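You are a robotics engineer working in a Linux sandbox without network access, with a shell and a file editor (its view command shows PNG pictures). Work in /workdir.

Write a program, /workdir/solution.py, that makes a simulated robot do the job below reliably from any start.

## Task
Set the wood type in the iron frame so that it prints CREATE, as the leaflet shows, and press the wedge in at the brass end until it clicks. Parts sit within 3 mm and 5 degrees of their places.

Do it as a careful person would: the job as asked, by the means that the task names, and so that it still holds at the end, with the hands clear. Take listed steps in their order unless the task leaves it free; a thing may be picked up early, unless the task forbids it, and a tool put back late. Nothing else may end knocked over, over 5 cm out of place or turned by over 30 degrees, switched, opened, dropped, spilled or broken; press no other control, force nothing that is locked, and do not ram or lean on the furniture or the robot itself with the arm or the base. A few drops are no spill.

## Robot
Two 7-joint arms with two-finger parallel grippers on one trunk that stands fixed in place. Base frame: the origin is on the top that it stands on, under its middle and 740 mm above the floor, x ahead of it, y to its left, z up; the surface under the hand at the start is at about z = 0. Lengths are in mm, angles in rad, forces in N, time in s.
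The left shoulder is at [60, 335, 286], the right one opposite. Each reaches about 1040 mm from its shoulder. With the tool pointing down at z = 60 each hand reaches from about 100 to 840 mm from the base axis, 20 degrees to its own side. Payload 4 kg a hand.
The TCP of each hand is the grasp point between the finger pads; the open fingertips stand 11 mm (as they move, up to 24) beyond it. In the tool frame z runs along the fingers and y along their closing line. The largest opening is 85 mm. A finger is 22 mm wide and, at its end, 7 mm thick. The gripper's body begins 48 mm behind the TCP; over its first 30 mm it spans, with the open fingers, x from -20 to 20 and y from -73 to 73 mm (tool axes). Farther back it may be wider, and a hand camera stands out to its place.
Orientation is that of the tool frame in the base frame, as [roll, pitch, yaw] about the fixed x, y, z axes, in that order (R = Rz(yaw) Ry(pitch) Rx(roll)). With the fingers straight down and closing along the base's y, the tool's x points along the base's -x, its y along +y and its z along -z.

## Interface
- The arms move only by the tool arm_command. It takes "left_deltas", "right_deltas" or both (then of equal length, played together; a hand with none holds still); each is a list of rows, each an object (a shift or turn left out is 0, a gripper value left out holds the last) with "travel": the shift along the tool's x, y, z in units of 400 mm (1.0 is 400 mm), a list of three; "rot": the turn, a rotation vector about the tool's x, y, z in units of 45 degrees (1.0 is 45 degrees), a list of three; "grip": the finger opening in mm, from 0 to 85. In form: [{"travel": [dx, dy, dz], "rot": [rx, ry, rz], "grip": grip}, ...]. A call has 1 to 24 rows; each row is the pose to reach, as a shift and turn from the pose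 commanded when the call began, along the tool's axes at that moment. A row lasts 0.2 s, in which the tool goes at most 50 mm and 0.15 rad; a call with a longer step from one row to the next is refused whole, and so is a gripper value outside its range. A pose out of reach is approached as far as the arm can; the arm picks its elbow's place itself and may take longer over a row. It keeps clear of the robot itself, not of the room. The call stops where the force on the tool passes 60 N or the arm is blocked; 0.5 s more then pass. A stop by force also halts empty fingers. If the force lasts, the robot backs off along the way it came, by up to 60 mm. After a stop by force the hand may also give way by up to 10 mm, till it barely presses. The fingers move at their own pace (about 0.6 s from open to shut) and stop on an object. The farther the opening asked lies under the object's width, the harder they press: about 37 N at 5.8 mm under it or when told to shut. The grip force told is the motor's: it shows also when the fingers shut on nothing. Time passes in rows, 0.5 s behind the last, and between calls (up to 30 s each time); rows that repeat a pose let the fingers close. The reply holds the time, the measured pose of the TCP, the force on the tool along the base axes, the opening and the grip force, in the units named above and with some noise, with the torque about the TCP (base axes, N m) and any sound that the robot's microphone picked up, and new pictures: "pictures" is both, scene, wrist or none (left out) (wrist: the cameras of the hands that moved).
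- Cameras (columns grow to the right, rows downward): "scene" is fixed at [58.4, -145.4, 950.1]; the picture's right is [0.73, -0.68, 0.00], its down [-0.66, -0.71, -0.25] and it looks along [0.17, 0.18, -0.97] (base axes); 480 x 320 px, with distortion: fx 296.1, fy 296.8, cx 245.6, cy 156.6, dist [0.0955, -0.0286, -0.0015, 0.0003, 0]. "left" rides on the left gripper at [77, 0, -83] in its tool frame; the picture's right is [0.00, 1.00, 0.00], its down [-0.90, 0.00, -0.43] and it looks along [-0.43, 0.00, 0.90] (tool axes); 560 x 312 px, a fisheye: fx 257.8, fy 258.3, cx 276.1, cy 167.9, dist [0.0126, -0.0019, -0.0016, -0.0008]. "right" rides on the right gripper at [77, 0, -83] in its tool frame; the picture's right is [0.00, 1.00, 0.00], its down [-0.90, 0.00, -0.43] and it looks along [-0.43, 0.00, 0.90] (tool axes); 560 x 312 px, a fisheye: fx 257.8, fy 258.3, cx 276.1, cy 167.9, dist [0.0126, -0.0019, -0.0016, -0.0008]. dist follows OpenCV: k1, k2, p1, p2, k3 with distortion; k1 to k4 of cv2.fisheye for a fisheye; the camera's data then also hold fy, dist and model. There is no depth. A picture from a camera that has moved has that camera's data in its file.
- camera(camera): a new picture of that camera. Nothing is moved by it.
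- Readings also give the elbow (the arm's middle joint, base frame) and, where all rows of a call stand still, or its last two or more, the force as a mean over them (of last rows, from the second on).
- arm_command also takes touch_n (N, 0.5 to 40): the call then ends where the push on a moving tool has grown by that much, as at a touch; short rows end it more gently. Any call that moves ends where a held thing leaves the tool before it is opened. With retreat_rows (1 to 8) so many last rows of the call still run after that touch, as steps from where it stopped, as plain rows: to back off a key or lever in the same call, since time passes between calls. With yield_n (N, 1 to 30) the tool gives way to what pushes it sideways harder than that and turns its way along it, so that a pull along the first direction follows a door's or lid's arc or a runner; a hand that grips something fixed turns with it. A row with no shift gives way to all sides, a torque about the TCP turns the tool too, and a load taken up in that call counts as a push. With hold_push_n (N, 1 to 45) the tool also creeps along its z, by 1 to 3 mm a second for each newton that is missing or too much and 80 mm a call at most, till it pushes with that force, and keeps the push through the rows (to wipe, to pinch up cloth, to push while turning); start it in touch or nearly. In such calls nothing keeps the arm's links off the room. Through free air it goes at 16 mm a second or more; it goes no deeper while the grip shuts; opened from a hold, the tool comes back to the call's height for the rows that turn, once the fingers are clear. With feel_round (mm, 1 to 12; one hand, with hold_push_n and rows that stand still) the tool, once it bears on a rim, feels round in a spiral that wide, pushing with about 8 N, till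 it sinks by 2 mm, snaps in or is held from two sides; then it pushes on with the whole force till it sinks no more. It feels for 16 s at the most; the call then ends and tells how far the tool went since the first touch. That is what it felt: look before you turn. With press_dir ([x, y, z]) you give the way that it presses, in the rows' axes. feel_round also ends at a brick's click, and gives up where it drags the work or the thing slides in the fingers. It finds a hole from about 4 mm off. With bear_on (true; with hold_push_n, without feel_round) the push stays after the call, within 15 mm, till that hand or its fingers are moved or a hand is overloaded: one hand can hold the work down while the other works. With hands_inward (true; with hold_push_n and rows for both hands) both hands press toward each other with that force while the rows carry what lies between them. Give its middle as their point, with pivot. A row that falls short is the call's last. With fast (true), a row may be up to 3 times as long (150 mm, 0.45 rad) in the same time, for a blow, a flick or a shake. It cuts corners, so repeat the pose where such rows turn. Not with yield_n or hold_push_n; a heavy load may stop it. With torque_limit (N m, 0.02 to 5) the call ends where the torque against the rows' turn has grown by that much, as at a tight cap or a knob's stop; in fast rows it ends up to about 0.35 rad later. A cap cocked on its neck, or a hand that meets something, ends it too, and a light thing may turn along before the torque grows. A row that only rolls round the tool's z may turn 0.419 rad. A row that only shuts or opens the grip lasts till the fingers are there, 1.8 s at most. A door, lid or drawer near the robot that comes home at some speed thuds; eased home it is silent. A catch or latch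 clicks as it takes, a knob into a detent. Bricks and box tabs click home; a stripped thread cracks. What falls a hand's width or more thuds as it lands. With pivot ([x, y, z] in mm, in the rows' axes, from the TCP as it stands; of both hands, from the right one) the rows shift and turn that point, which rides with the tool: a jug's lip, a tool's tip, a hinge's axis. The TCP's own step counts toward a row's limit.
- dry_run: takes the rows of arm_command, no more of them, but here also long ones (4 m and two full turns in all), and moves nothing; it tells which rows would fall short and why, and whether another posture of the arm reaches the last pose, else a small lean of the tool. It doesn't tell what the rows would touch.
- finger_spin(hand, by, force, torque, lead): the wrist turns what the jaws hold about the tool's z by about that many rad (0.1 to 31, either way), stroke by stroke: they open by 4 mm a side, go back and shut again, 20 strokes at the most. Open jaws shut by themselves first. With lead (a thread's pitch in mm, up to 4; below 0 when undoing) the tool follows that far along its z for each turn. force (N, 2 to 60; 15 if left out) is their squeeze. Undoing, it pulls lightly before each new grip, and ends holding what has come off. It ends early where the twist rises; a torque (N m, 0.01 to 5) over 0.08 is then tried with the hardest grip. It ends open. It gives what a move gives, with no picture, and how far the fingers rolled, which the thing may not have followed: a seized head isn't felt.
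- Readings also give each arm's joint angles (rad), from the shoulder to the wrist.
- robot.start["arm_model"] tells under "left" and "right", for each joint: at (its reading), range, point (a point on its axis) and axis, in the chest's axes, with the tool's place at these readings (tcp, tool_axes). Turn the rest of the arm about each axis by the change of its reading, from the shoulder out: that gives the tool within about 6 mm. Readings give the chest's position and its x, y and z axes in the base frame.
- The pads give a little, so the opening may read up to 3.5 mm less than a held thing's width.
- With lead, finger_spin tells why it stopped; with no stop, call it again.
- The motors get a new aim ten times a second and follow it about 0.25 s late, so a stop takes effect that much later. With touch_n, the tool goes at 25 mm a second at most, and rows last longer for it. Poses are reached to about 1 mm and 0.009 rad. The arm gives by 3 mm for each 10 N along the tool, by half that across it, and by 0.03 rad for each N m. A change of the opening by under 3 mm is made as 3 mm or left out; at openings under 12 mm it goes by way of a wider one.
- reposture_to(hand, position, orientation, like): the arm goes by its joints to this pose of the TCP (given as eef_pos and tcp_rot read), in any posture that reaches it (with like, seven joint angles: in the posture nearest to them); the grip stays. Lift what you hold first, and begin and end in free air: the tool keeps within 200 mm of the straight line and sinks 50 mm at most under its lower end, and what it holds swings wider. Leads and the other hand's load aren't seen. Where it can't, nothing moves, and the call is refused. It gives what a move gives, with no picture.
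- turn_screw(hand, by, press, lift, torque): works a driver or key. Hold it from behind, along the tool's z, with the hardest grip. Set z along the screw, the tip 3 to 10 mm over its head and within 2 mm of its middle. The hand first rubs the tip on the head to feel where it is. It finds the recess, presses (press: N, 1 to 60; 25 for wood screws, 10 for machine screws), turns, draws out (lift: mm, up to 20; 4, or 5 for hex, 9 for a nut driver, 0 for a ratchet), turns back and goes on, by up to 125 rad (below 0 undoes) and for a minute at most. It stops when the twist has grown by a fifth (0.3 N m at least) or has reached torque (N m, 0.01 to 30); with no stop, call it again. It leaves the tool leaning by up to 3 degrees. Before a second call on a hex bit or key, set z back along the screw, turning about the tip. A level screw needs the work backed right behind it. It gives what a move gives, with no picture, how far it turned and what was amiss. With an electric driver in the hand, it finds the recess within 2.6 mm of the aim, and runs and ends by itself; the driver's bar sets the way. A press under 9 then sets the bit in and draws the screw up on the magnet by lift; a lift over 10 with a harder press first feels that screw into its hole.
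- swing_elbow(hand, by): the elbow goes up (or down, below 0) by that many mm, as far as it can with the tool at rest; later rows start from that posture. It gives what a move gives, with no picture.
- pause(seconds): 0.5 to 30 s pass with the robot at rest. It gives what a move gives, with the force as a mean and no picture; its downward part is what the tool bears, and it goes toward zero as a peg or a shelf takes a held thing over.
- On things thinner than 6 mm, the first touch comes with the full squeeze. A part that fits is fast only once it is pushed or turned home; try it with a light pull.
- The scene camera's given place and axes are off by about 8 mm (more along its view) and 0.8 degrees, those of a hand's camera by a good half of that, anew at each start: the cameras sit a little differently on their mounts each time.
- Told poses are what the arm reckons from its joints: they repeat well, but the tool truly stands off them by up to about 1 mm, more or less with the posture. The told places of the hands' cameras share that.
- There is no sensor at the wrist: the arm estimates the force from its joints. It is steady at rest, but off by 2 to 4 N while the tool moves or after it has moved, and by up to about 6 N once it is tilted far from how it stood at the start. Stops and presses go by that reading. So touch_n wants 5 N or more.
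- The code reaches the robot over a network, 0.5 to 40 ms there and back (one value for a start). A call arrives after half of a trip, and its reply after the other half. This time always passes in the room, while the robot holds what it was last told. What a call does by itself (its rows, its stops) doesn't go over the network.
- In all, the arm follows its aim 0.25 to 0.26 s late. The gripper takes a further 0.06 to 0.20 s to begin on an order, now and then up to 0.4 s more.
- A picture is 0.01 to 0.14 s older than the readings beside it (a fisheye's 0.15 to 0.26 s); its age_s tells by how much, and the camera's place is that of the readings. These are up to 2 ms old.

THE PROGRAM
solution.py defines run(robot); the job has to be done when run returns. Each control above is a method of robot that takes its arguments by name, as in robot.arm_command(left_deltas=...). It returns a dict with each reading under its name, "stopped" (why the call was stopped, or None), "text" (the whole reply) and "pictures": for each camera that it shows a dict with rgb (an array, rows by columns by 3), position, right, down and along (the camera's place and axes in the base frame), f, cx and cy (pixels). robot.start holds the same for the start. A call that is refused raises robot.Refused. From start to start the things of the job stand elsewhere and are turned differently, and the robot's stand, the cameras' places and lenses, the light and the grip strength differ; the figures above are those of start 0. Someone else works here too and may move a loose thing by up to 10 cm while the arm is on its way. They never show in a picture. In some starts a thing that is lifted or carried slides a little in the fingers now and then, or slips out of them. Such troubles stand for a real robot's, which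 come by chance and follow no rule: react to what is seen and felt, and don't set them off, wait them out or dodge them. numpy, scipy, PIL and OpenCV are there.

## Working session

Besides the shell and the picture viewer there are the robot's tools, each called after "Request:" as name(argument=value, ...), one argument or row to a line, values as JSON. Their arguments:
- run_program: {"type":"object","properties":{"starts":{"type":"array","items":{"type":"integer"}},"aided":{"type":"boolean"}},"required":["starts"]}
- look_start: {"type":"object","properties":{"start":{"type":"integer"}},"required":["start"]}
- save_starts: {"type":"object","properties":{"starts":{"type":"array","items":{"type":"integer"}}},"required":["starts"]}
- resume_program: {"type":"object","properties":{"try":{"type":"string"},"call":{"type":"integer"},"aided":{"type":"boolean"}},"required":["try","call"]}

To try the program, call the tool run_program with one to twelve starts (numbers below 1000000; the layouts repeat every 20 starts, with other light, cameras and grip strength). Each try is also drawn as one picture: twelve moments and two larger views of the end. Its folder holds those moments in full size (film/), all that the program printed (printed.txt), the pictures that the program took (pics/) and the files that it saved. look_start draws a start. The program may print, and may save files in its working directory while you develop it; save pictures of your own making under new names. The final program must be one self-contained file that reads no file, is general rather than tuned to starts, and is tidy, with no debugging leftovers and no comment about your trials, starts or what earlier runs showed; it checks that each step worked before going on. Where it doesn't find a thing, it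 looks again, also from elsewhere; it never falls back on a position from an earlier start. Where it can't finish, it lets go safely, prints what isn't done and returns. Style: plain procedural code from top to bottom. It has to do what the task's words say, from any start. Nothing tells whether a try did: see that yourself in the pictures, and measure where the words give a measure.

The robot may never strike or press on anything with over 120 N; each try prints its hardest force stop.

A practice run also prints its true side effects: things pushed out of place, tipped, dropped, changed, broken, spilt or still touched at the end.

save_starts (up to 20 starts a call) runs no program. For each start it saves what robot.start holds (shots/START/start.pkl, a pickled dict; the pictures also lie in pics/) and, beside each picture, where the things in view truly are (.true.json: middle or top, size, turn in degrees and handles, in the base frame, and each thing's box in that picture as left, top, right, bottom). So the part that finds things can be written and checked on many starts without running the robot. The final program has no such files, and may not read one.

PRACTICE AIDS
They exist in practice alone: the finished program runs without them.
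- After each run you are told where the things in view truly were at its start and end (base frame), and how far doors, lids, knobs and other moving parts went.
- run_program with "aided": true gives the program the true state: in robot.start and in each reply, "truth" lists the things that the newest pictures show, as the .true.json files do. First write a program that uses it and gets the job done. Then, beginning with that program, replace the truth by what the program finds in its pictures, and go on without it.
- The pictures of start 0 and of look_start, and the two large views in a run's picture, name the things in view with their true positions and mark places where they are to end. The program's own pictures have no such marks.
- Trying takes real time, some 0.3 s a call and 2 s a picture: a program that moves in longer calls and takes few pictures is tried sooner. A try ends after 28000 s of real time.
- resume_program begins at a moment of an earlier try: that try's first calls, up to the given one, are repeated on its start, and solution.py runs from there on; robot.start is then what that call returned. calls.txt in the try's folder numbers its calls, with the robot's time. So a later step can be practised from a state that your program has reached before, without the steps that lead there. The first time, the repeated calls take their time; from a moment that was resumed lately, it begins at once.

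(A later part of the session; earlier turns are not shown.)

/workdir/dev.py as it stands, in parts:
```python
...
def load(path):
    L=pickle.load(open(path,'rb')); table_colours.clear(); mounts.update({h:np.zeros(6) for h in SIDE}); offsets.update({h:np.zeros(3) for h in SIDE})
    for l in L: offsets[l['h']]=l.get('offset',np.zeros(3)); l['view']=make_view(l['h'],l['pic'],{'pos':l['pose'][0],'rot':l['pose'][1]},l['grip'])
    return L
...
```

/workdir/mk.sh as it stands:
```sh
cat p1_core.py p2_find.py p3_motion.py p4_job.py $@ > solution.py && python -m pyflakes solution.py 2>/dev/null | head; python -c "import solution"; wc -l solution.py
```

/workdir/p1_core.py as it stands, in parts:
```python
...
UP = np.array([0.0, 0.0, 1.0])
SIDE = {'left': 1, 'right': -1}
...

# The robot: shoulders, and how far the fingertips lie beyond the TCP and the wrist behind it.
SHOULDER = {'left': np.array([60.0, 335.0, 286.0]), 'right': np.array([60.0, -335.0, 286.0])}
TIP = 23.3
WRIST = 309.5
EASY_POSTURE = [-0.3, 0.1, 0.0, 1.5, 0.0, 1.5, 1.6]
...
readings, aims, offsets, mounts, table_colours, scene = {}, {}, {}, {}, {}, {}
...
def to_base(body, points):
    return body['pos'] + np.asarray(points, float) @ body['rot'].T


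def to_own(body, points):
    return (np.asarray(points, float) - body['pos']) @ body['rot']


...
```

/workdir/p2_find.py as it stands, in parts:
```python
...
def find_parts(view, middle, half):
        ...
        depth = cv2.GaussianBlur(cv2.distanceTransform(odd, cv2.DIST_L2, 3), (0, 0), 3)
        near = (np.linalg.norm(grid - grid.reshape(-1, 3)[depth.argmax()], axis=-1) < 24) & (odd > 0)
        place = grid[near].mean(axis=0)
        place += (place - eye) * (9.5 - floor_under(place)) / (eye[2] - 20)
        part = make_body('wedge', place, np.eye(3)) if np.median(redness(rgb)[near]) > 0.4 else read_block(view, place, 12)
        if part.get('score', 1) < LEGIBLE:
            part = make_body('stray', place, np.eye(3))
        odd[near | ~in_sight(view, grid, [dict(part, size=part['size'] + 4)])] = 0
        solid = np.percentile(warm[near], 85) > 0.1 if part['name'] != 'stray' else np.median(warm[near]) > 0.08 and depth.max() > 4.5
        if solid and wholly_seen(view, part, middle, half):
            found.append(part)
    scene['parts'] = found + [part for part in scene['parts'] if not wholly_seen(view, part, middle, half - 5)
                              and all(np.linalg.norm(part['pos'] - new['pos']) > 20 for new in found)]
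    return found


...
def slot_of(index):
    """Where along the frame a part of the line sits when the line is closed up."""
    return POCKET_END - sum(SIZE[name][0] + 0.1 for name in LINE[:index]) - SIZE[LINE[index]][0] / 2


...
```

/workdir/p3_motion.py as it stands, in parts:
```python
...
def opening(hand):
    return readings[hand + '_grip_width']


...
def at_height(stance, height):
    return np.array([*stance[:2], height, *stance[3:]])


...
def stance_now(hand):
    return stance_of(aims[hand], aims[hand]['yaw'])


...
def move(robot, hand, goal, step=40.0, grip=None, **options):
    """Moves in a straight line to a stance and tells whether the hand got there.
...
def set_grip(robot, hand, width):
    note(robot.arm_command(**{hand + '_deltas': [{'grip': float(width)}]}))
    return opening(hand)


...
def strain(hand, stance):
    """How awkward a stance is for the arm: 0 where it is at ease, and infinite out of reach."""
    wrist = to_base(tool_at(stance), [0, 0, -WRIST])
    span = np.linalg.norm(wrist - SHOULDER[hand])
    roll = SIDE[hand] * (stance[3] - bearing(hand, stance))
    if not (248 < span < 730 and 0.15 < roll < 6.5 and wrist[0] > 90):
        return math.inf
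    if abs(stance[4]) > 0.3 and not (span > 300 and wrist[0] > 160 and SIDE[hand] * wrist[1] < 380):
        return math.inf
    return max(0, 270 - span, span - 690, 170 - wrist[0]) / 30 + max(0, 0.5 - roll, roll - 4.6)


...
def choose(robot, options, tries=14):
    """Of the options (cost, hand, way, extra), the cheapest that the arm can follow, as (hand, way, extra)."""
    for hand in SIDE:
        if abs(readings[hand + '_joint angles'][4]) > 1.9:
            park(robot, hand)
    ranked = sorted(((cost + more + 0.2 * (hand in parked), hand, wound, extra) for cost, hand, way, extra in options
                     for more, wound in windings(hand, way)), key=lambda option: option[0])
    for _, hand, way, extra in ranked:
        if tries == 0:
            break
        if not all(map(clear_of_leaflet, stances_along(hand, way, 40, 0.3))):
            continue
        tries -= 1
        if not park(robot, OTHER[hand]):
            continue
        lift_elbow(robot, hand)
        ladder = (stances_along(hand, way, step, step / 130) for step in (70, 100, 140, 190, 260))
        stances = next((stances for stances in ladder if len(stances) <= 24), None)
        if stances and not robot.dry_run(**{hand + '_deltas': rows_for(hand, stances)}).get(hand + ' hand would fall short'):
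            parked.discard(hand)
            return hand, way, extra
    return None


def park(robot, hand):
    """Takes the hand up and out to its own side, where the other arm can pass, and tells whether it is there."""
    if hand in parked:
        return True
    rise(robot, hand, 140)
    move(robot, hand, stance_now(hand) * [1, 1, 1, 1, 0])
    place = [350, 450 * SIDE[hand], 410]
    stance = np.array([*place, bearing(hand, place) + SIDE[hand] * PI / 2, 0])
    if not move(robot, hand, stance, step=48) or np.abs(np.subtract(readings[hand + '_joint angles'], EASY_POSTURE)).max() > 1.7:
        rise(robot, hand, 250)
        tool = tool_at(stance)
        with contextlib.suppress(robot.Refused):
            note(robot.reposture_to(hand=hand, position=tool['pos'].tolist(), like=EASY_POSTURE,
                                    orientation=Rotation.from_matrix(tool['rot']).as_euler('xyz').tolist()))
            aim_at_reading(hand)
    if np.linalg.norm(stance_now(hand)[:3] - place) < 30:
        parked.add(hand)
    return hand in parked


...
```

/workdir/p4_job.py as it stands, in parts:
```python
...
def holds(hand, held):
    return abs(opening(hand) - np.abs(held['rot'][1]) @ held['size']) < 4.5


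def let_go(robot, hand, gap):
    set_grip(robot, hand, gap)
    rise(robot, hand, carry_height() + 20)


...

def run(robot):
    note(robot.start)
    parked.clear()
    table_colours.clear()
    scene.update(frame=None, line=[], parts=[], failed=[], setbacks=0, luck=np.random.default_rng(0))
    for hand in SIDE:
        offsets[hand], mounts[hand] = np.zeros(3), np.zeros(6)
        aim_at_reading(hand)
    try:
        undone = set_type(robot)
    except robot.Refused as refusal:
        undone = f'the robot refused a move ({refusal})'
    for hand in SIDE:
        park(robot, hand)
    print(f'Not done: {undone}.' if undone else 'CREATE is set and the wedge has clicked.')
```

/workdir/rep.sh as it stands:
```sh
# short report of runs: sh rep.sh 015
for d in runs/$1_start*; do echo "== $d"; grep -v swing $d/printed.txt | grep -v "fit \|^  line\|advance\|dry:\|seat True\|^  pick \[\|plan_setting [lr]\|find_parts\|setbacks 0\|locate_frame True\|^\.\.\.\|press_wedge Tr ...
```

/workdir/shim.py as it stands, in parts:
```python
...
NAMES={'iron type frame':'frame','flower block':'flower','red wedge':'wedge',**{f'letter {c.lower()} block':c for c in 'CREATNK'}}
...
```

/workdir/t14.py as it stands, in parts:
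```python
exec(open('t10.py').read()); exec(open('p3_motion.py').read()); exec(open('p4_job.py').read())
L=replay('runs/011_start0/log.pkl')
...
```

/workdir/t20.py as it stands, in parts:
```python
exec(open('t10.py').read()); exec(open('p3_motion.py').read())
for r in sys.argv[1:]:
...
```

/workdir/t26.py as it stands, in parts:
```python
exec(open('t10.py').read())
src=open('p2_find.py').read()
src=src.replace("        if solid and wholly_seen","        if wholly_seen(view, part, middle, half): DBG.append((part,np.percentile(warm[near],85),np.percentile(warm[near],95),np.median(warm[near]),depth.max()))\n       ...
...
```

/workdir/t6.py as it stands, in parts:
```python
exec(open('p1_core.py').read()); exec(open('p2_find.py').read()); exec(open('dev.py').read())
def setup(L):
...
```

View /workdir/tmp/a.png

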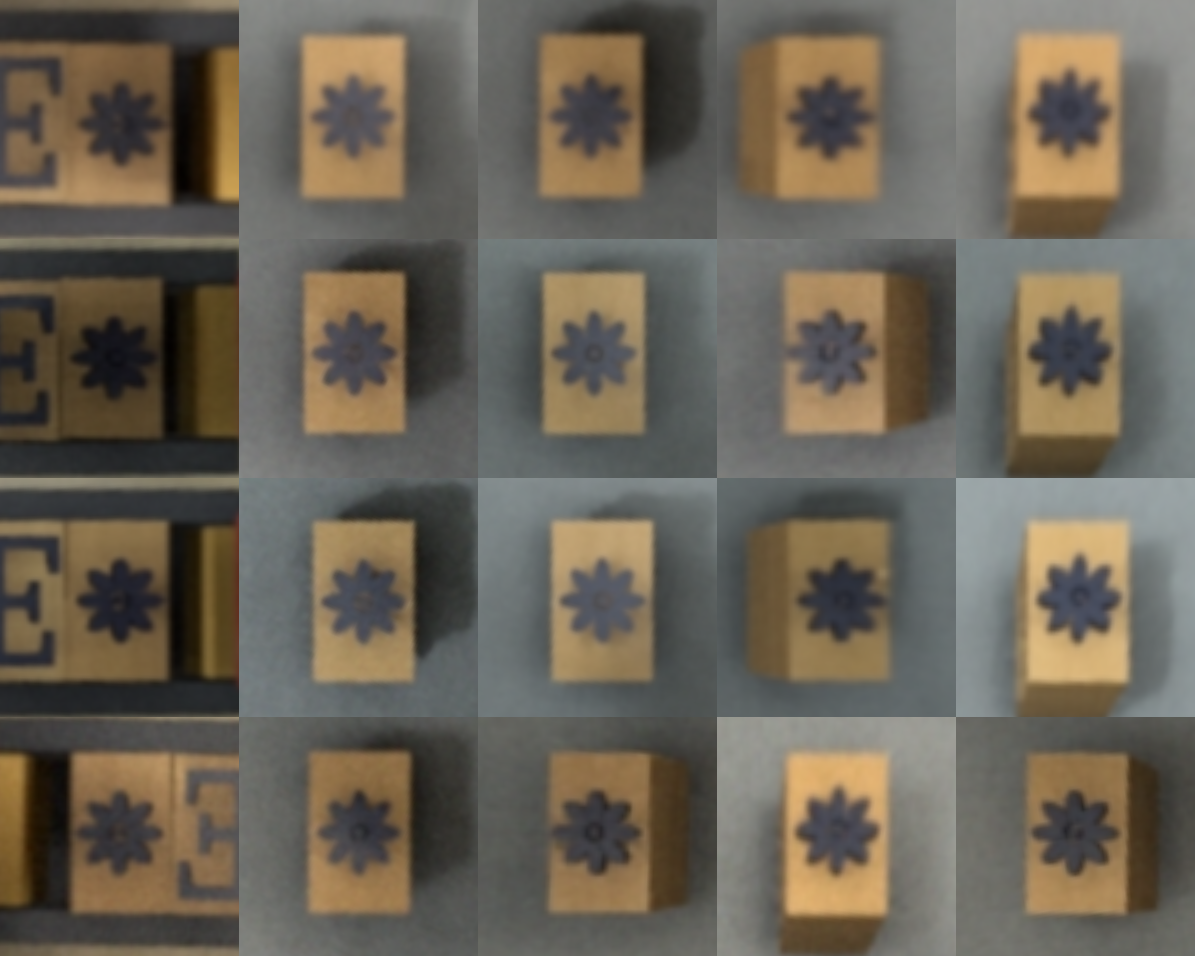

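View /workdir/start0/pics/000_scene.png

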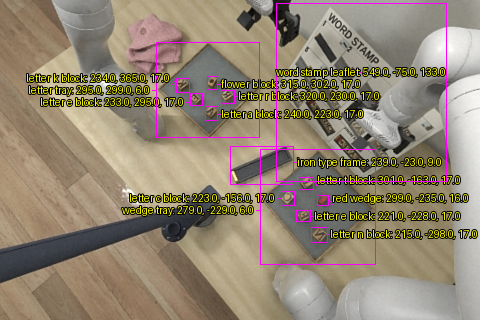

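```bash
cd /workdir && python - <<'E'
import re
def sub(f,a,b):
    s=open(f).read(); assert s.count(a)==1,(f,a,s.count(a)); open(f,'w').write(s.replace(a,b))
sub('p2_find.py',"np.percentile(warm[near], 85) > 0.1 if","np.percentile(warm[near], 85) > 0.03 if")
sub('p3_motion.py',"place = [350, 450 * SIDE[hand], 410]","place = [430, 450 * SIDE[hand], 390]")
sub('p3_motion.py',"""    return max(0, 270 - span, span - 690, 170 - wrist[0]) / 30 + max(0, 0.5 - roll, roll - 4.6)""",
"""    leaning_back = FOREARM - np.linalg.norm(wrist - SHOULDER[hand] - UPPER_ARM * UP)
    return max(0, 270 - span, span - 690, 170 - wrist[0], leaning_back - 15) / 30 + max(0, 0.5 - roll, roll - 4.6)""")
sub('p1_core.py',"""# The robot: shoulders, and how far the fingertips lie beyond the TCP and the wrist behind it.
""","""# The robot: its shoulders, its links, and how far the fingertips lie beyond the TCP and the wrist behind it.
""")
sub('p1_core.py',"TIP = 23.3\n","UPPER_ARM = 420.0\nFOREARM = 315.0\nTIP = 23.3\n")
sub('p4_job.py',"""def run(robot):
""","""def withdraw(robot, hand):
    \"\"\"Sets down whatever the hand still holds, and parks it.\"\"\"
    if 8 < opening(hand) < 36 and readings[hand + '_grasp_force'] > 8:
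        move(robot, hand, at_height(stance_now(hand), 6), step=3, touch_n=8)
        let_go(robot, hand, opening(hand) + 14)
    park(robot, hand)


def run(robot):
""")
sub('p4_job.py',"""    for hand in SIDE:
        park(robot, hand)
    print(""","""    for hand in sorted(SIDE, key=lambda hand: stance_now(hand)[2]):
        with contextlib.suppress(robot.Refused):
            withdraw(robot, hand)
    print(""")
E
sed -n 1,200p runs/015_start8/calls.txt | head -3; python - <<'E'
import pickle
L=pickle.load(open('/workdir/runs/015_start8/log.pkl','rb'))
import numpy as np
for l in L[:40:3]:
    w=l['pose'][0]-309.5*l['pose'][1][:,2]; print(np.linalg.norm(w-l['elbow']).round(), np.linalg.norm(np.array(l['elbow'])-[60,335*(1 if l['h']=='left' else -1),286]).round())
E
```

```text
1 1.1 s arm_command
2 4.0 s arm_command
3 4.8 s arm_command
315.0 421.0
315.0 421.0
314.0 423.0
314.0 423.0
315.0 423.0
315.0 422.0
315.0 423.0
314.0 423.0
314.0 424.0
314.0 422.0
315.0 424.0
315.0 423.0
314.0 422.0
314.0 421.0
```

```bash
cd /workdir && cat > drop.py <<'E'

# practice harness: let go of some parts on the way, over the frame, the line or other blocks
_pick=pick
def pick(robot,hand,way,held,gap,part):
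    g=_pick(robot,hand,way,held,gap,part)
    if 'rng' not in scene:
        scene['rng']=rng=np.random.default_rng(int(abs(robot.start['left_eef_pos'][0]*1000+robot.start['right_eef_pos'][2]*10)))
        scene['todrop']=set(rng.choice(8,3,replace=False).tolist())
    rng=scene['rng']; i=len(scene['line'])
    if g is not None and i in scene['todrop'] and holds(hand,held):
        scene['todrop'].discard(i)
        kind=rng.choice(['line','slot','rim','block','trayrim'],p=[.3,.2,.25,.15,.1]); f=scene['frame']
        if kind=='line': p=to_base(f,[rng.uniform(slot_of(i),91),rng.uniform(-12,12),0])
        if kind=='slot': p=to_base(f,[rng.uniform(-90,slot_of(i)),rng.uniform(-6,6),0])
        if kind=='rim': p=to_base(f,[rng.uniform(-99,99),rng.choice([-1,1])*rng.uniform(18,36),0])
        if kind=='block': p=min(scene['parts'],key=lambda q:np.linalg.norm(q['pos']-g[:3]))['pos']+rng.uniform(-18,18,3)
        if kind=='trayrim':
            t=min(scene['trays'],key=lambda q:np.linalg.norm(q['pos']-g[:3])); p=to_base(t,[rng.uniform(-90,50),-np.sign(t['pos'][1])*rng.uniform(112,130),0])
        s=way[3].copy(); s[:2]=p[:2]
        if kind in('block','trayrim'): s[3]=g[3]
        else: s[3]+=rng.uniform(-.5,.5)*(kind!='slot' or .3)
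        move(robot,hand,s,step=25); set_grip(robot,hand,gap)
        robot.camera(camera=hand); LOG.pop()
        print('DROP',part['name'],kind,to_own(f,p)[:2],[(t['name'],t['centre'],t['yaw'],t['tilt']) for t in TRUTH[0] or [] if NAMES.get(t['name'])==part['name']])
        set_grip(robot,hand,gap-28)
        if rng.random()<.7: move(robot,hand,way[3],step=25)
    return g
E
sh mk.sh shim.py drop.py
```

```text
1323 solution.py
```

Request:
run_program(
  starts=[3,5,9,10],
  aided=true,
)

```text
start 3: the program ran to its end; ended at 1174 s after 943 calls; force stops 0; side effects: none; picture: runs/016_start3/film.png
truly, at the start (base frame, mm): iron type frame middle [288.0, 13.0, 9.0], turned -75.0 degrees; letter c block middle [245.0, -171.0, 17.0], turned -87.0 degrees; letter r block middle [306.0, 208.0, 17.0], turned -102.0 degrees; letter e block middle [227.0, 281.0, 17.0], turned -2.0 degrees; letter a block middle [226.0, 209.0, 17.0], turned -88.0 degrees; letter t block middle [323.0, -176.0, 17.0], turned 79.0 degrees; letter e block middle [244.0, -243.0, 17.0], turned -105.0 degrees; flower block middle [309.0, 280.0, 17.0], turned -77.0 degrees; red wedge middle [322.0, -248.0, 16.0], turned -85.0 degrees; word stamp leaflet middle [564.0, -26.0, 133.0], turned -91.0 degrees; letter tray middle [289.0, 278.0, 6.0], turned -92.0 degrees; letter k block middle [236.0, 351.0, 17.0], turned -99.0 degrees; wedge tray middle [302.0, -244.0, 6.0], turned -93.0 degrees; letter n block middle [239.0, -313.0, 17.0], turned -84.0 degrees
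truly, at the end (base frame, mm): iron type frame middle [288.0, 13.0, 9.0], turned -75.0 degrees; letter c block middle [308.0, -63.0, 20.0], turned -75.0 degrees; letter r block middle [302.0, -39.0, 20.0], turned -75.0 degrees; letter e block middle [227.0, 281.0, 17.0], turned -2.0 degrees; letter a block middle [369.0, 29.0, 14.0], turned -146.0 degrees; letter t block middle [323.0, -176.0, 17.0], turned 79.0 degrees; letter e block middle [295.0, -15.0, 20.0], turned -75.0 degrees; flower block middle [309.0, 280.0, 17.0], turned -77.0 degrees; red wedge middle [322.0, -248.0, 16.0], turned -85.0 degrees; pink t-shirt middle [265.0, 557.0, 22.0], its own corners (two of the hem, then the upper outer ends) [[288.0, 506.0, 3.0], [259.0, 561.0, 2.0], [327.0, 589.0, 1.0], [150.0, 513.0, 2.0]], the middle of its top edge [230.0, 602.0, 2.0], 22% lying open
ing l [282.0, 241.0, 632.0] -> [261.2, 222.0, 638.9] [0.1 0.  0. ]
    swing park left True [-0.3  0.2  0.1  1.3 -0.   1.6  1.6]
    swing r [315.0, -215.1, 600.0] -> [278.9, -187.1, 616.1] [ 0.1 -0.1  0.4]
  examine A(378.9 40.6 9.8 74° m0.02 s0.75)
     truth letter a block [369.0, 29.0, 14.0] -146.0 tilt 90
    dry: r row 6, 7, 8, 13, 14, 15 (row 6: joint 7 at its end (1 is at the shoulder); short by 1.0 mm and 1.082 rad; anot
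    swing park right True [-0.2  0.2  0.1  1.3 -0.   1.6  1.6]
  plan_setting left [378.9  40.6   8.    1.3   0. ] -> [290.    5.7  16.    5.   -0. ] gap 48
     fit pick A [0. 0.] 0.0° m0.03
  pick None
  find_parts stray(369.0 29.0 10.5 0°)
     fit check_line frame [0.1 0. ] 0.0° m0.81
  line C-1 R-0 E-1
  find_parts stray(372.6 26.9 10.5 0°)
  advance False
    swing l [223.1, 249.9, 665.8] -> [203.0, 237.9, 671.0] [ 0.   0.  -0.4]
    swing park left True [-0.2  0.2  0.1  1.3 -0.   1.6  1.6]
Not done: not set: A, T, E, flower, wedge.
pictures 115 cpu 75 widest elbow {'left': 458.0, 'right': 450.9}
..........................................................................................................................................................................................................................................................................................................................................................................................................................................................................................................................................................................................................................................................................................................................................................................................................................................................................................................................................................................................................................................................................................................................................................................................................................................................................................................................................................................................................................................................................................................

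start 5: the program ran to its end; ended at 1680 s after 1297 calls; force stops 0; side effects: none; picture: runs/016_start5/film.png
truly, at the start (base frame, mm): iron type frame middle [307.0, 49.0, 9.0], turned 138.0 degrees; letter c block middle [287.0, -153.0, 17.0], turned -92.0 degrees; letter r block middle [351.0, 277.0, 17.0], turned -106.0 degrees; letter e block middle [277.0, 355.0, 17.0], turned -6.0 degrees; letter a block middle [271.0, 284.0, 17.0], turned -92.0 degrees; letter t block middle [364.0, -166.0, 17.0], turned 74.0 degrees; letter e block middle [279.0, -225.0, 17.0], turned -110.0 degrees; flower block middle [359.0, 348.0, 17.0], turned -81.0 degrees; red wedge middle [356.0, -238.0, 16.0], turned -90.0 degrees; wedge tray middle [337.0, -231.0, 6.0], turned -98.0 degrees; word stamp leaflet middle [611.0, 103.0, 133.0], turned -90.0 degrees; letter n block middle [267.0, -294.0, 17.0], turned -89.0 degrees; letter tray middle [339.0, 349.0, 6.0], turned -96.0 degrees; letter k block middle [291.0, 424.0, 17.0], turned -103.0 degrees
truly, at the end (base frame, mm): iron type frame middle [306.0, 48.0, 9.0], turned 137.0 degrees; letter c block middle [249.0, 101.0, 20.0], turned 137.0 degrees; letter r block middle [267.0, 84.0, 20.0], turned 137.0 degrees; letter e block middle [339.0, 18.0, 20.0], turned 137.0 degrees; letter a block middle [303.0, 51.0, 20.0], turned 137.0 degrees; letter t block middle [322.0, 34.0, 20.0], turned 137.0 degrees; letter e block middle [285.0, 68.0, 20.0], turned 137.0 degrees; flower block middle [354.0, 4.0, 20.0], turned -43.0 degrees; red wedge middle [367.0, -9.0, 19.0], turned 137.0 degrees; letter k block middle [291.0, 424.0, 17.0], turned -103.0 degrees; letter tray middle [339.0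, 349.0, 6.0], turned -96.0 degrees; pink t-shirt middle [315.0, 607.0, 22.0], its own corners (two of the hem, then the upper outer ends) [[338.0, 556.0, 3.0], [309.0, 611.0, 2.0], [377.0, 639.0, 1.0], [200.0, 563.0, 2.0]], the middle of its top edge [280.0, 652.0, 2.0], 22% lying open

    swing park left True [-0.1  0.2  0.3  1.3 -0.1  1.6  1.6]
  examine wedge(248.9 -30.6 10.5 94° m0.81)
     truth red wedge [250.0, -31.0, 11.0] 94.0 tilt 0
  plan_setting right [249.3 -37.1   8.   -1.5   0. ] -> [370.2 -11.3  16.   -0.7  -0. ] gap 47
     fit pick wedge [ 0.3 -0. ] 0.8° m0.86
  pick [249.4 -36.7   8.   -1.5   0. ]
     fit seat wedge [0.8 0.6] 0.0° m0.63
     fit seat frame [-0.3 -0.2] -0.1° m0.97
  seat True
     fit check_line frame [0.2 0.1] 0.0° m0.83
  line C+0 R+0 E-1 A-0 T-1 E-1 f-1 w-0
  advance True
    >#1285 press_wedge r None snap [370.4, -11.6, 53.0] [-3.7, -5.0, 26.2] 25
    SHORT #1286 rise right [370.4 -10.7  70.   -0.7   0. ] [369.7 -10.8  59.8  -0.7  -0. ] [ 0.6  0.6 -0.3  1.8  0.3  0.7  1.4] [266.0, -193.9, 626.9]
  press_wedge True
     fit check_line frame [-0.  -0.1] -0.0° m0.83
  line C+0 R+0 E+0 A-0 T-1 E-1 f-1 w-0
    swing park right True [ 0.2  0.2  0.6  1.3 -0.1  1.7  1.7]
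CREATE is set and the wedge has clicked.
pictures 157 cpu 154 widest elbow {'left': 448.0, 'right': 391.2}
..........................................................................................................................................................................................................................................................................................................................................................................................................................................................................................................................................................................................................................................................................................................................................................................................................................................................................................................................................................................................................................................................................................................................................................................................................................................................................................................................................................................................................................................................................................................

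start 9: the program ran to its end; ended at 1561 s after 1266 calls; force stops 0; side effects: none; picture: runs/016_start9/film.png
truly, at the start (base frame, mm): iron type frame middle [253.0, 11.0, 9.0], turned -180.0 degrees; letter c block middle [241.0, -178.0, 17.0], turned -85.0 degrees; letter r block middle [314.0, 231.0, 17.0], turned -97.0 degrees; letter e block middle [229.0, 296.0, 17.0], turned 3.0 degrees; letter a block middle [234.0, 224.0, 17.0], turned -83.0 degrees; letter t block middle [319.0, -182.0, 17.0], turned 81.0 degrees; letter e block middle [241.0, -250.0, 17.0], turned -103.0 degrees; flower block middle [310.0, 303.0, 17.0], turned -72.0 degrees; red wedge middle [319.0, -254.0, 16.0], turned -83.0 degrees; word stamp leaflet middle [546.0, -52.0, 133.0], turned -90.0 degrees; letter tray middle [290.0, 299.0, 6.0], turned -87.0 degrees; wedge tray middle [299.0, -249.0, 6.0], turned -91.0 degrees; letter n block middle [238.0, -320.0, 17.0], turned -82.0 degrees; letter k block middle [231.0, 366.0, 17.0], turned -94.0 degrees
truly, at the end (base frame, mm): iron type frame middle [190.0, 11.0, 9.0], turned -180.0 degrees; letter c block middle [112.0, 11.0, 20.0], turned -180.0 degrees; letter r block middle [137.0, 11.0, 20.0], turned -180.0 degrees; letter e block middle [161.0, 11.0, 20.0], turned -180.0 degrees; letter a block middle [186.0, 12.0, 20.0], turned -180.0 degrees; letter t block middle [211.0, 12.0, 20.0], turned -180.0 degrees; letter e block middle [235.0, 12.0, 20.0], turned -180.0 degrees; flower block middle [256.0, 11.0, 20.0], turned 0.0 degrees; red wedge middle [273.0, 12.0, 19.0], turned 0.0 degrees; pink t-shirt middle [265.0, 557.0, 22.0], its own corners (two of the hem, then the upper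 outer ends) [[288.0, 507.0, 3.0], [259.0, 561.0, 2.0], [327.0, 590.0, 1.0], [150.0, 513.0, 2.0]], the middle of its top edge [230.0, 602.0, 2.0], 22% lying open
9 16.5 96° m0.72)
     truth red wedge [319.0, -254.0, 16.0] -83.0 tilt 0
  plan_setting right [ 319.4 -260.3   14.    -1.5    0. ] -> [278.3  11.2  16.   -0.   -0. ] gap 47
     fit pick wedge [0.7 0.2] 0.6° m0.81
  pick [ 319.2 -259.6   14.    -1.4    0. ]
     fit seat wedge [0.8 0.9] 0.0° m0.54
     fit seat frame [ 0.  -0.2] 0.1° m0.93
  seat True
     fit check_line frame [-0.3  0.3] 0.0° m0.84
  line C-0 R-0 E-1 A+0 T+0 E-1 f-1 w+0
  advance True
    swing r [104.0, -102.0, 637.0] -> [125.0, -118.0, 644.1] [-0.3  0.1  0.1]
    >#1253 press_wedge r None snap [278.9, 10.7, 52.8] [-4.0, -10.5, 24.4] 25
    SHORT #1254 rise right [278.3  11.8  70.   -3.1  -0. ] [278.   11.3  59.1  -3.1  -0. ] [ 1.3  0.6  0.4  2.  -0.4  0.7 -0.6] [127.0, -109.9, 637.8]
  press_wedge True
     fit check_line frame [-0.1 -0.1] -0.0° m0.85
  line C-0 R-0 E-1 A+0 T+0 E-1 f-1 w+0
    swing park right True [ 0.3  0.2  0.8  1.3 -0.2  1.7  1.8]
CREATE is set and the wedge has clicked.
pictures 157 cpu 117 widest elbow {'left': 504.1, 'right': 480.9}
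..........................................................................................................................................................................................................................................................................................................................................................................................................................................................................................................................................................................................................................................................................................................................................................................................................................................................................................................................................................................................................................................................................................................................................................................................................................................................................................................................................................................................................................................................................................................

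start 10: the program ran to its end; ended at 529 s after 422 calls; force stops 0; side effects: none; picture: runs/016_start10/film.png
truly, at the start (base frame, mm): iron type frame middle [321.0, 20.0, 9.0], turned -166.0 degrees; letter c block middle [269.0, -121.0, 17.0], turned -82.0 degrees; letter r block middle [355.0, 241.0, 17.0], turned -101.0 degrees; letter e block middle [274.0, 312.0, 17.0], turned -1.0 degrees; letter a block middle [275.0, 240.0, 17.0], turned -87.0 degrees; letter t block middle [347.0, -119.0, 17.0], turned 84.0 degrees; letter e block middle [274.0, -192.0, 17.0], turned -100.0 degrees; flower block middle [356.0, 313.0, 17.0], turned -76.0 degrees; red wedge middle [352.0, -191.0, 16.0], turned -80.0 degrees; letter tray middle [336.0, 312.0, 6.0], turned -91.0 degrees; word stamp leaflet middle [611.0, 35.0, 133.0], turned -89.0 degrees; wedge tray middle [332.0, -188.0, 6.0], turned -88.0 degrees; letter k block middle [281.0, 382.0, 17.0], turned -98.0 degrees; letter n block middle [275.0, -262.0, 17.0], turned -79.0 degrees; pink t-shirt middle [315.0, 607.0, 22.0], its own corners (two of the hem, then the upper outer ends) [[338.0, 557.0, 3.0], [309.0, 611.0, 2.0], [377.0, 640.0, 1.0], [200.0, 563.0, 2.0]], the middle of its top edge [280.0, 652.0, 2.0], 22% lying open
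truly, at the end (base frame, mm): iron type frame middle [321.0, 20.0, 9.0], turned -166.0 degrees; letter c block middle [245.0, 0.0, 20.0], turned -166.0 degrees; letter r block middle [269.0, 6.0, 20.0], turned -166.0 degrees; letter e block middle [274.0, 312.0, 17.0], turned -1.0 degrees; letter a block middle [317.0, 18.0, 20.0], turned -166.0 degrees; letter t block middle [307.0, 112.0, 12.0], turned -44.0 degrees; letter e block middle [293.0, 12.0, 20.0], turned -166.0 degrees; flower block middle [356.0, 313.0, 17.0], turned -76.0 degrees; red wedge middle [352.0, -191.0, 16.0], turned -80.0 degrees; letter k block middle [281.0, 382.0, 17.0], turned -98.0 degrees; pink t-shirt middle [315.0, 607.0, 22.0], its own corners (two of the hem, then the upper outer ends) [[338.0, 557.0, 3.0], [309.0, 611.0, 2.0], [377.0, 640.0, 1.0], [200.0, 563.0, 2.0]], the middle of its top edge [280.0, 652.0, 2.0], 22% lying open; letter tray middle [336.0, 312.0, 6.0], turned -91.0 degrees
22.2] [-0.2  0.5  0.1]
    swing r [116.1, -48.0, 592.9] -> [178.9, -89.0, 609.9] [ 0.1 -0.4  0.1]
    swing r [65.1, -45.1, 594.9] -> [139.0, -102.0, 631.1] [0.7 0.2 0. ]
    REPOSTURE right stopped (right hand): the arm was blocked (upper arm on something outside); the commanded pose is now the measured one
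    >#418 park r the arm was blocked (upper arm on something outsid  [525.9, -373.8, 561.4] [0.8, -0.1, -1.1] 
      BLOCKED stopped (right hand): the arm was blocked (upper arm on something outside); the commanded pose is now the measured one [([-36.0, -518.0, 650.0], [1.052, -0.539, 1.36, 2.056, 1.728, -0.717, 0.332])]
    swing park right False [ 1.1 -0.5  1.4  2.1  1.7 -0.7  0.3]
    swing r [-36.0, -518.0, 650.0] -> [54.0, -359.0, 705.9] [ 0.  -0.2  0.1]
    dry: r row 3, 4, 5 (row 3: joint 6 at its end (1 is at the shoulder); short by 7.0 mm and 0.349 rad; another posture 
Not done: the robot refused a move (row 1 steps farther than a row can; nothing moved).
pictures 55 cpu 45 widest elbow {'left': 386.0, 'right': 518.0}
..........................................................................................................................................................................................................................................................................................................................................................................................................................................................................................................................................................................................................................................................................................................................................................................................................................................................................................................................................................................................................................................................................................................................................................................................................................................................................................................................................................................................................................................................................................................
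```

```bash
cd /workdir && sh rep.sh 016 210 70
```

```text
== runs/016_start10
  calibrate frame(320.1 20.4 9.0 -166° m0.92 s0.88)
  calibrate frame(320.1 19.5 9.0 -166° m0.95 s0.88)
DROP T trayrim [77.8 68.4] [('letter t block', [269.0, -36.0, 12.0], 90.0, 90)]
STEP #223 T pic 32 setbacks 1
  search None
  examine T(267.4 -36.4 12.4 75° up[-1.0, 0.0, 0.0] m0.63) face[0.3 1.  0. ]
     truth letter t block [269.0, -36.0, 12.0] 90.0 tilt 90
  plan_moving right [275.4 -38.5  17.1  -3.4  -0.3] -> [301.8 109.   16.7   0.1  -0.3] gap 28
STEP #312 T pic 43 setbacks 2
  examine A(310.1 96.6 19.1 -63° m0.05 s0.69)
     truth letter t block [309.0, 110.0, 12.0] 103.0 tilt 90
  plan_moving right [309.8  96.5  16.6  -2.7  -0.2] -> [370.3 129.7   8.   -0.9  -0.2] gap 43
  pick None
STEP #364 T pic 50 setbacks 3
  examine T(307.9 111.0 11.9 -83° up[1.0, 0.0, -0.0] m0.79) face[ 0.1 -1.  -0. ]
     truth letter t block [309.0, 110.0, 12.0] 103.0 tilt 90
  plan_moving right [307.7 112.6  10.   -1.4   0.7] -> [310.9 109.1  11.6  -0.8  -0.6] gap 48
    REPOSTURE right stopped (right hand): the arm was blocked (upper arm on something outside); the commanded pose is now the measured one
    >#418 park r the arm was blocked (upper arm on something outsid  [525.9, -373.8, 561.4] [0.8, -0.1, -1.1] 
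      BLOCKED stopped (right hand): the arm was blocked (upper arm on something outside); the commanded pose is now the measured one [([-36.0, -518.0, 650.0], [1.052, -0.539, 1.36, 2.056, 1.728, -0.717, 0.332])
Not done: the robot refused a move (row 1 steps farther than a row can; nothing moved).
pictures 55 cpu 45 widest elbow {'left': 386.0, 'right': 518.0}
== runs/016_start3
  calibrate frame(288.6 11.0 9.0 -75° m0.91 s0.81)
  calibrate frame(288.2 12.7 9.0 -75° m0.94 s0.81)
DROP A block [-260.2    4. ] [('letter a block', [254.0, 198.0, 17.0], 64.0, 180)]
STEP #225 A pic 29 setbacks 1
  search None
    REPOSTURE left None
  examine A(255.2 196.4 18.2 -116° up[-0.0, 0.0, -1.0] m0.79)
     truth letter a block [254.0, 198.0, 17.0] 64.0 tilt 180
  plan_moving right [255.9 197.8  16.2  -2.    0.7] -> [371.3  90.   14.   -0.   -0.6] gap 48
  examine A(363.3 90.5 13.4 -1° up[1.0, 0.0, -0.0] m0.73) face[ 1. -0. -0.]
     truth letter a block [363.0, 92.0, 14.0] 160.0 tilt 90
  plan_moving right [363.3  90.5  10.9  -3.2   0. ] -> [370.   90.   11.   -2.2   0. ] gap 48
STEP #366 A pic 48 setbacks 1
  examine A(378.5 103.7 12.6 72° m0.10 s0.66)
     truth letter a block [371.0, 92.0, 14.0] -145.0 tilt 90
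  pick None
STEP #427 A pic 55 setbacks 2
  examine A(374.6 43.6 11.5 67° m0.09 s0.72)
     truth letter a block [366.0, 32.0, 14.0] -147.0 tilt 90
    >#478 seat l the force on the tool changed by as much as was as  [288.0, 12.1, 48.7] [0.7, 1.7, -0.6] 
    >#485 seat l the force on the tool changed by as much as was as  [288.6, 14.0, 48.8] [0.6, 1.1, -0.2] 
    >#492 seat l the force on the tool changed by as much as was as  [287.0, 14.2, 48.5] [-0.5, 2.4, 1.0] 
    >#499 seat l the force on the tool changed by as much as was as  [288.2, 15.2, 48.7] [0.5, 1.1, -0.4] 
    >#506 seat l the force on the tool changed by as much as was as  [285.1, 16.0, 48.8] [1.6, 1.5, 0.3] 
  seat False
STEP #531 A pic 67 setbacks 3
  examine A(380.0 41.2 13.8 75° m0.01 s0.71)
     truth letter a block [367.0, 31.0, 14.0] -147.0 tilt 90
    >#583 seat l the force on the tool changed by as much as was as  [288.3, 12.0, 48.7] [1.9, -1.0, 0.6] 
    >#590 seat l the force on the tool changed by as much as was as  [288.4, 12.8, 48.7] [0.4, 1.3, 0.0] 
    >#597 seat l the force on the tool changed by as much as was as  [287.5, 14.1, 48.3] [0.6, 1.3, -0.6] 
    >#604 seat l the force on the tool changed by as much as was as  [289.4, 15.5, 48.3] [-0.1, 0.5, 0.3] 
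    >#611 seat l the force on the tool changed by as much as was as  [286.3, 15.7, 48.3] [0.2, 1.3, 0.5] 
  seat False
STEP #637 A pic 79 setbacks 4
  examine A(377.0 41.6 11.5 70° up[0.04, -0.05, 1.0] m0.05 s0.72)
     truth letter a block [368.0, 30.0, 14.0] -146.0 tilt 90
    >#689 seat l the force on the tool changed by as much as was as  [288.2, 12.0, 49.3] [0.9, -0.1, 0.7] 
    >#696 seat l the force on the tool changed by as much as was as  [288.5, 13.2, 49.1] [0.7, 0.8, 0.5] 
    >#703 seat l the force on the tool changed by as much as was as  [286.7, 14.0, 48.9] [-0.1, 0.6, 0.7] 
    >#710 seat l the force on the tool changed by as much as was as  [289.0, 16.3, 49.1] [-0.1, -1.3, 1.2] 
    >#717 seat l the force on the tool changed by as much as was as  [285.4, 15.1, 49.1] [0.3, 1.9, 0.1] 
  seat False
STEP #747 A pic 91 setbacks 5
  examine A(377.8 40.3 11.7 67° up[-0.09, 0.06, 0.99] m0.09 s0.72)
     truth letter a block [369.0, 29.0, 14.0] -146.0 tilt 90
  pick None
STEP #807 A pic 98 setbacks 6
  examine A(377.5 41.0 12.0 69° up[0.06, 0.04, 1.0] m0.09 s0.72)
     truth letter a block [369.0, 29.0, 14.0] -146.0 tilt 90
  pick None
STEP #866 A pic 105 setbacks 7
  search None
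  examine A(378.9 40.6 9.8 74° m0.02 s0.75)
     truth letter a block [369.0, 29.0, 14.0] -146.0 tilt 90
  pick None
Not done: not set: A, T, E, flower, wedge.
pictures 115 cpu 75 widest elbow {'left': 458.0, 'right': 450.9}
== runs/016_start5
  calibrate frame(306.4 49.5 9.0 138° m0.95 s0.79)
  calibrate frame(306.5 48.6 9.0 138° m0.95 s0.79)
DROP R rim [-65.   25.7] [('letter r block', [330.0, -82.0, 13.0], 51.0, 90)]
STEP #155 R pic 23 setbacks 1
  search None
  examine R(329.9 -82.0 12.9 156° up[-1.0, 0.0, 0.0] m0.60) face[-0.9  0.4  0. ]
     truth letter r block [330.0, -82.0, 13.0] 166.0 tilt 90
  plan_moving right [328.3 -81.3  17.6  -0.4  -0.3] -> [252.2 -32.4  19.4  -0.8   0.7] gap 48
  pick None
STEP #332 T pic 46 setbacks 1
  examine T(297.9 -150.2 16.7 74° m0.75 s0.95)
     truth letter t block [299.0, -151.0, 17.0] 74.0 tilt 0
DROP flower block [ 266.7 -254.4] [('flower block', [284.0, 381.0, 16.0], -48.0, 90)]
STEP #447 flower pic 59 setbacks 1
  search None
  examine flower(283.9 382.8 15.8 -119° up[1.0, 0.0, -0.0] m0.85) face[-0.5 -0.9 -0. ]
     truth flower block [284.0, 381.0, 16.0] -48.0 tilt 90
  plan_moving left [283.7 382.5  13.4   4.2  -0.2] -> [350.2 350.4  13.5   1.   -0.2] gap 48
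STEP #517 flower pic 67 setbacks 2
  examine flower(350.3 351.2 15.4 57° up[-1.0, 0.0, 0.0] m0.78) face[0.5 0.8 0. ]
     truth flower block [351.0, 351.0, 16.0] -63.0 tilt 90
  plan_moving left [350.6 351.5  13.    1.   -0.2] -> [390.3 310.3  13.5   0.9  -0.2] gap 48
    >#553 put_down l the force on the tool changed by as much as was as  [387.5, 307.1, 35.8] [1.4, -1.2, 4.0] 
STEP #573 flower pic 75 setbacks 3
  examine flower(389.4 310.5 15.5 50° up[-1.0, 0.0, 0.0] m0.80) face[0.6 0.8 0. ]
     truth flower block [391.0, 311.0, 16.0] -77.0 tilt 90
  plan_moving left [389.4 310.5  13.    0.9   0. ] -> [390.  310.   13.5   0.9   0. ] gap 48
STEP #628 flower pic 82 setbacks 4
  examine flower(389.1 309.9 15.7 49° up[-1.0, 0.0, 0.0] m0.80) face[0.7 0.8 0. ]
     truth flower block [390.0, 310.0, 16.0] -96.0 tilt 90
  plan_moving left [388.8 309.6  13.2   4.   -0.2] -> [329.8 289.6  13.5   4.3  -0.2] gap 48
STEP #693 flower pic 90 setbacks 5
  examine flower(329.8 290.4 15.6 65° up[-1.0, 0.0, 0.0] m0.82) face[0.4 0.9 0. ]
     truth flower block [331.0, 290.0, 16.0] -32.0 tilt 90
  plan_moving left [329.8 290.4  13.1   4.3   0. ] -> [330.  290.   13.5   3.6   0. ] gap 48
STEP #763 flower pic 98 setbacks 6
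  examine flower(328.2 290.4 15.6 24° up[-1.0, 0.0, 0.0] m0.79) face[0.9 0.4 0. ]
     truth flower block [330.0, 290.0, 16.0] -32.0 tilt 90
  plan_moving left [327.7 290.2  14.8   3.6  -0.6] -> [410.5  90.4  12.4   3.8   0.7] gap 48
  examine wedge(355.0 -236.8 16.5 90° m0.74)
     truth red wedge [356.0, -238.0, 16.0] -90.0 tilt 0
DROP wedge line [-21.2   0.8] [('red wedge', [323.0, 42.0, 42.0], -61.0, 0)]
STEP #917 T pic 115 setbacks 1
  examine flower(365.7 -4.4 19.6 138° m0.43 s0.93)
     truth flower block [366.0, -5.0, 20.0] 138.0 tilt 0
  plan_moving right [365.3  -4.   21.5  -0.7  -0.2] -> [ 349.5 -169.8   19.5   -0.4   -0.2] gap 48
STEP #988 T pic 122 setbacks 2
  examine wedge(329.5 28.3 41.0 134° up[0.0, -0.06, 1.0] m0.72)
     truth letter t block [333.0, 24.0, 20.0] 137.0 tilt 0
  plan_moving right [329.2  28.   38.5  -2.4  -0.2] -> [250.4 -30.    8.    0.1  -0.2] gap 30
STEP #1058 T pic 129 setbacks 3
  examine T(332.7 25.1 19.5 137° m0.64 s0.89)
     truth letter t block [333.0, 24.0, 20.0] 137.0 tilt 0
  plan_setting None
  plan_moving right [ 328.7 -159.8   14.    -0.4   -0.2] -> [ 348.  -248.4   14.    -0.7   -0.2] gap 48
STEP #1143 E pic 139 setbacks 1
  examine E(350.5 -250.8 16.7 142° m0.86 s0.88)
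     truth letter e block [351.0, -252.0, 17.0] 142.0 tilt 0
  examine wedge(248.9 -30.6 10.5 94° m0.81)
     truth red wedge [250.0, -31.0, 11.0] 94.0 tilt 0
    >#1285 press_wedge r None snap [370.4, -11.6, 53.0] [-3.7, -5.0, 26.2] 25
    SHORT #1286 rise right [370.4 -10.7  70.   -0.7   0. ] [369.7 -10.8  59.8  -0.7  -0. ] [ 0.6  0.6 -0.3  1.8  0.3  0.7  1.4] [266.0, -193.9, 626.9]
CREATE is set and the wedge has clicked.
pictures 157 cpu 154 widest elbow {'left': 448.0, 'right': 391.2}
== runs/016_start9
  calibrate None
  calibrate frame(191.6 11.8 9.0 -180° m0.92 s0.89)
    WIDE #98 park left [110.2, 504.1, 666.1] [405.1, 403.1, 387.5] [ 1.8 -0.5  1.4  1.5  0.5  1.7  0.7]
    REPOSTURE left None
  calibrate frame(192.0 10.7 9.0 -180° m0.91 s0.89)
    REPOSTURE right None
DROP E block [-54.3 343.3] [('letter e block', [229.0, 296.0, 17.0], 3.0, 0), ('letter e block', [251.0, -400.0, 17.0], 15.0, 90)]
STEP #245 E pic 33 setbacks 1
  examine E(228.3 296.2 15.9 3° m0.80 s0.93)
     truth letter e block [229.0, 296.0, 17.0] 3.0 tilt 0
DROP T rim [-68.7  33.4] [('letter t block', [245.0, -92.0, 12.0], 177.0, 180)]
STEP #348 T pic 45 setbacks 1
  examine T(244.0 -92.4 12.0 -3° up[-0.0, 0.0, -1.0] m0.81)
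     truth letter t block [245.0, -92.0, 12.0] 177.0 tilt 180
  plan_moving right [242.4 -92.3  10.1  -0.1   0.7] -> [351.3 -30.2  12.6  -0.1  -0.6] gap 39
    >#403 put_down r the force on the tool changed by as much as was as  [339.6, -30.2, 33.4] [-1.3, -3.4, -0.1] 
  examine A(358.4 -30.8 10.4 15° m0.05 s0.71)
     truth letter t block [342.0, -30.0, 12.0] 173.0 tilt 90
  plan_moving right [358.5 -31.2   8.   -1.3  -0.2] -> [350.4 -30.1   8.   -0.1  -0.2] gap 43
  pick None
STEP #469 T pic 61 setbacks 1
  examine None
     truth letter e block [252.0, -401.0, 16.0] 16.0 tilt 90
STEP #480 T pic 62 setbacks 2
  examine None
     truth letter e block [252.0, -401.0, 16.0] 16.0 tilt 90
STEP #488 T pic 63 setbacks 3
  examine T(341.0 -30.5 12.1 -8° up[1.0, 0.0, -0.0] m0.79) face[ 1.  -0.1 -0. ]
     truth letter t block [342.0, -30.0, 12.0] 173.0 tilt 90
  plan_moving right [341.  -30.5   9.6  -0.1   0. ] -> [310.  -70.    9.5  -1.    0. ] gap 48
STEP #565 T pic 72 setbacks 4
  examine T(310.2 -70.4 12.0 -59° up[1.0, 0.0, -0.0] m0.80) face[ 0.5 -0.9 -0. ]
     truth letter t block [311.0, -71.0, 12.0] 127.0 tilt 90
  plan_moving right [309.4 -69.   10.   -1.    0.7] -> [350.7 -31.1  11.6  -1.   -0.6] gap 48
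STEP #663 T pic 84 setbacks 1
  examine T(318.9 27.9 12.4 109° up[-1.0, 0.0, 0.0] m0.79) face[-0.3  0.9  0. ]
     truth letter t block [319.0, 29.0, 12.0] 112.0 tilt 90
  plan_moving right [319.6  26.   15.2  -1.2  -0.3] -> [369.9  86.6  14.8  -1.6   0.7] gap 39
  search None
  examine None
     truth letter e block [252.0, -401.0, 16.0] 16.0 tilt 90
STEP #777 E pic 98 setbacks 1
  search None
  examine None
     truth letter e block [252.0, -401.0, 16.0] 16.0 tilt 90
STEP #806 E pic 102 setbacks 2
  search None
  examine None
     truth letter e block [252.0, -401.0, 16.0] 16.0 tilt 90
STEP #831 E pic 106 setbacks 3
  search None
  examine None
     truth letter e block [252.0, -401.0, 16.0] 16.0 tilt 90
STEP #857 E pic 110 setbacks 4
  search None
  examine None
     truth letter e block [252.0, -401.0, 16.0] 16.0 tilt 90
STEP #882 E pic 114 setbacks 5
  search None
  examine None
     truth letter e block [252.0, -401.0, 16.0] 16.0 tilt 90
STEP #908 E pic 118 setbacks 6
  search None
  examine E(251.0 -401.5 15.6 -165° up[-0.0, 1.0, -0.0] m0.75) face[-0.3  1.  -0. ]
     truth letter e block [252.0, -401.0, 16.0] 16.0 tilt 90
  plan_moving left [ 251.5 -403.6   20.5    1.8    0.1] -> [ 248.1 -251.2   26.9    0.6    0.1] gap 29
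DROP E trayrim [-84.2 151.2] [('letter e block', [161.0, 11.0, 20.0], -180.0, 0), ('letter e block', [226.0, -142.0, 17.0], 2.0, 90)]
STEP #997 E pic 127 setbacks 7
  examine E(225.9 -141.0 16.6 -96° up[1.0, 0.0, -0.0] m0.66) face[-0.1 -1.  -0. ]
     truth letter e block [226.0, -142.0, 17.0] 2.0 tilt 90
```

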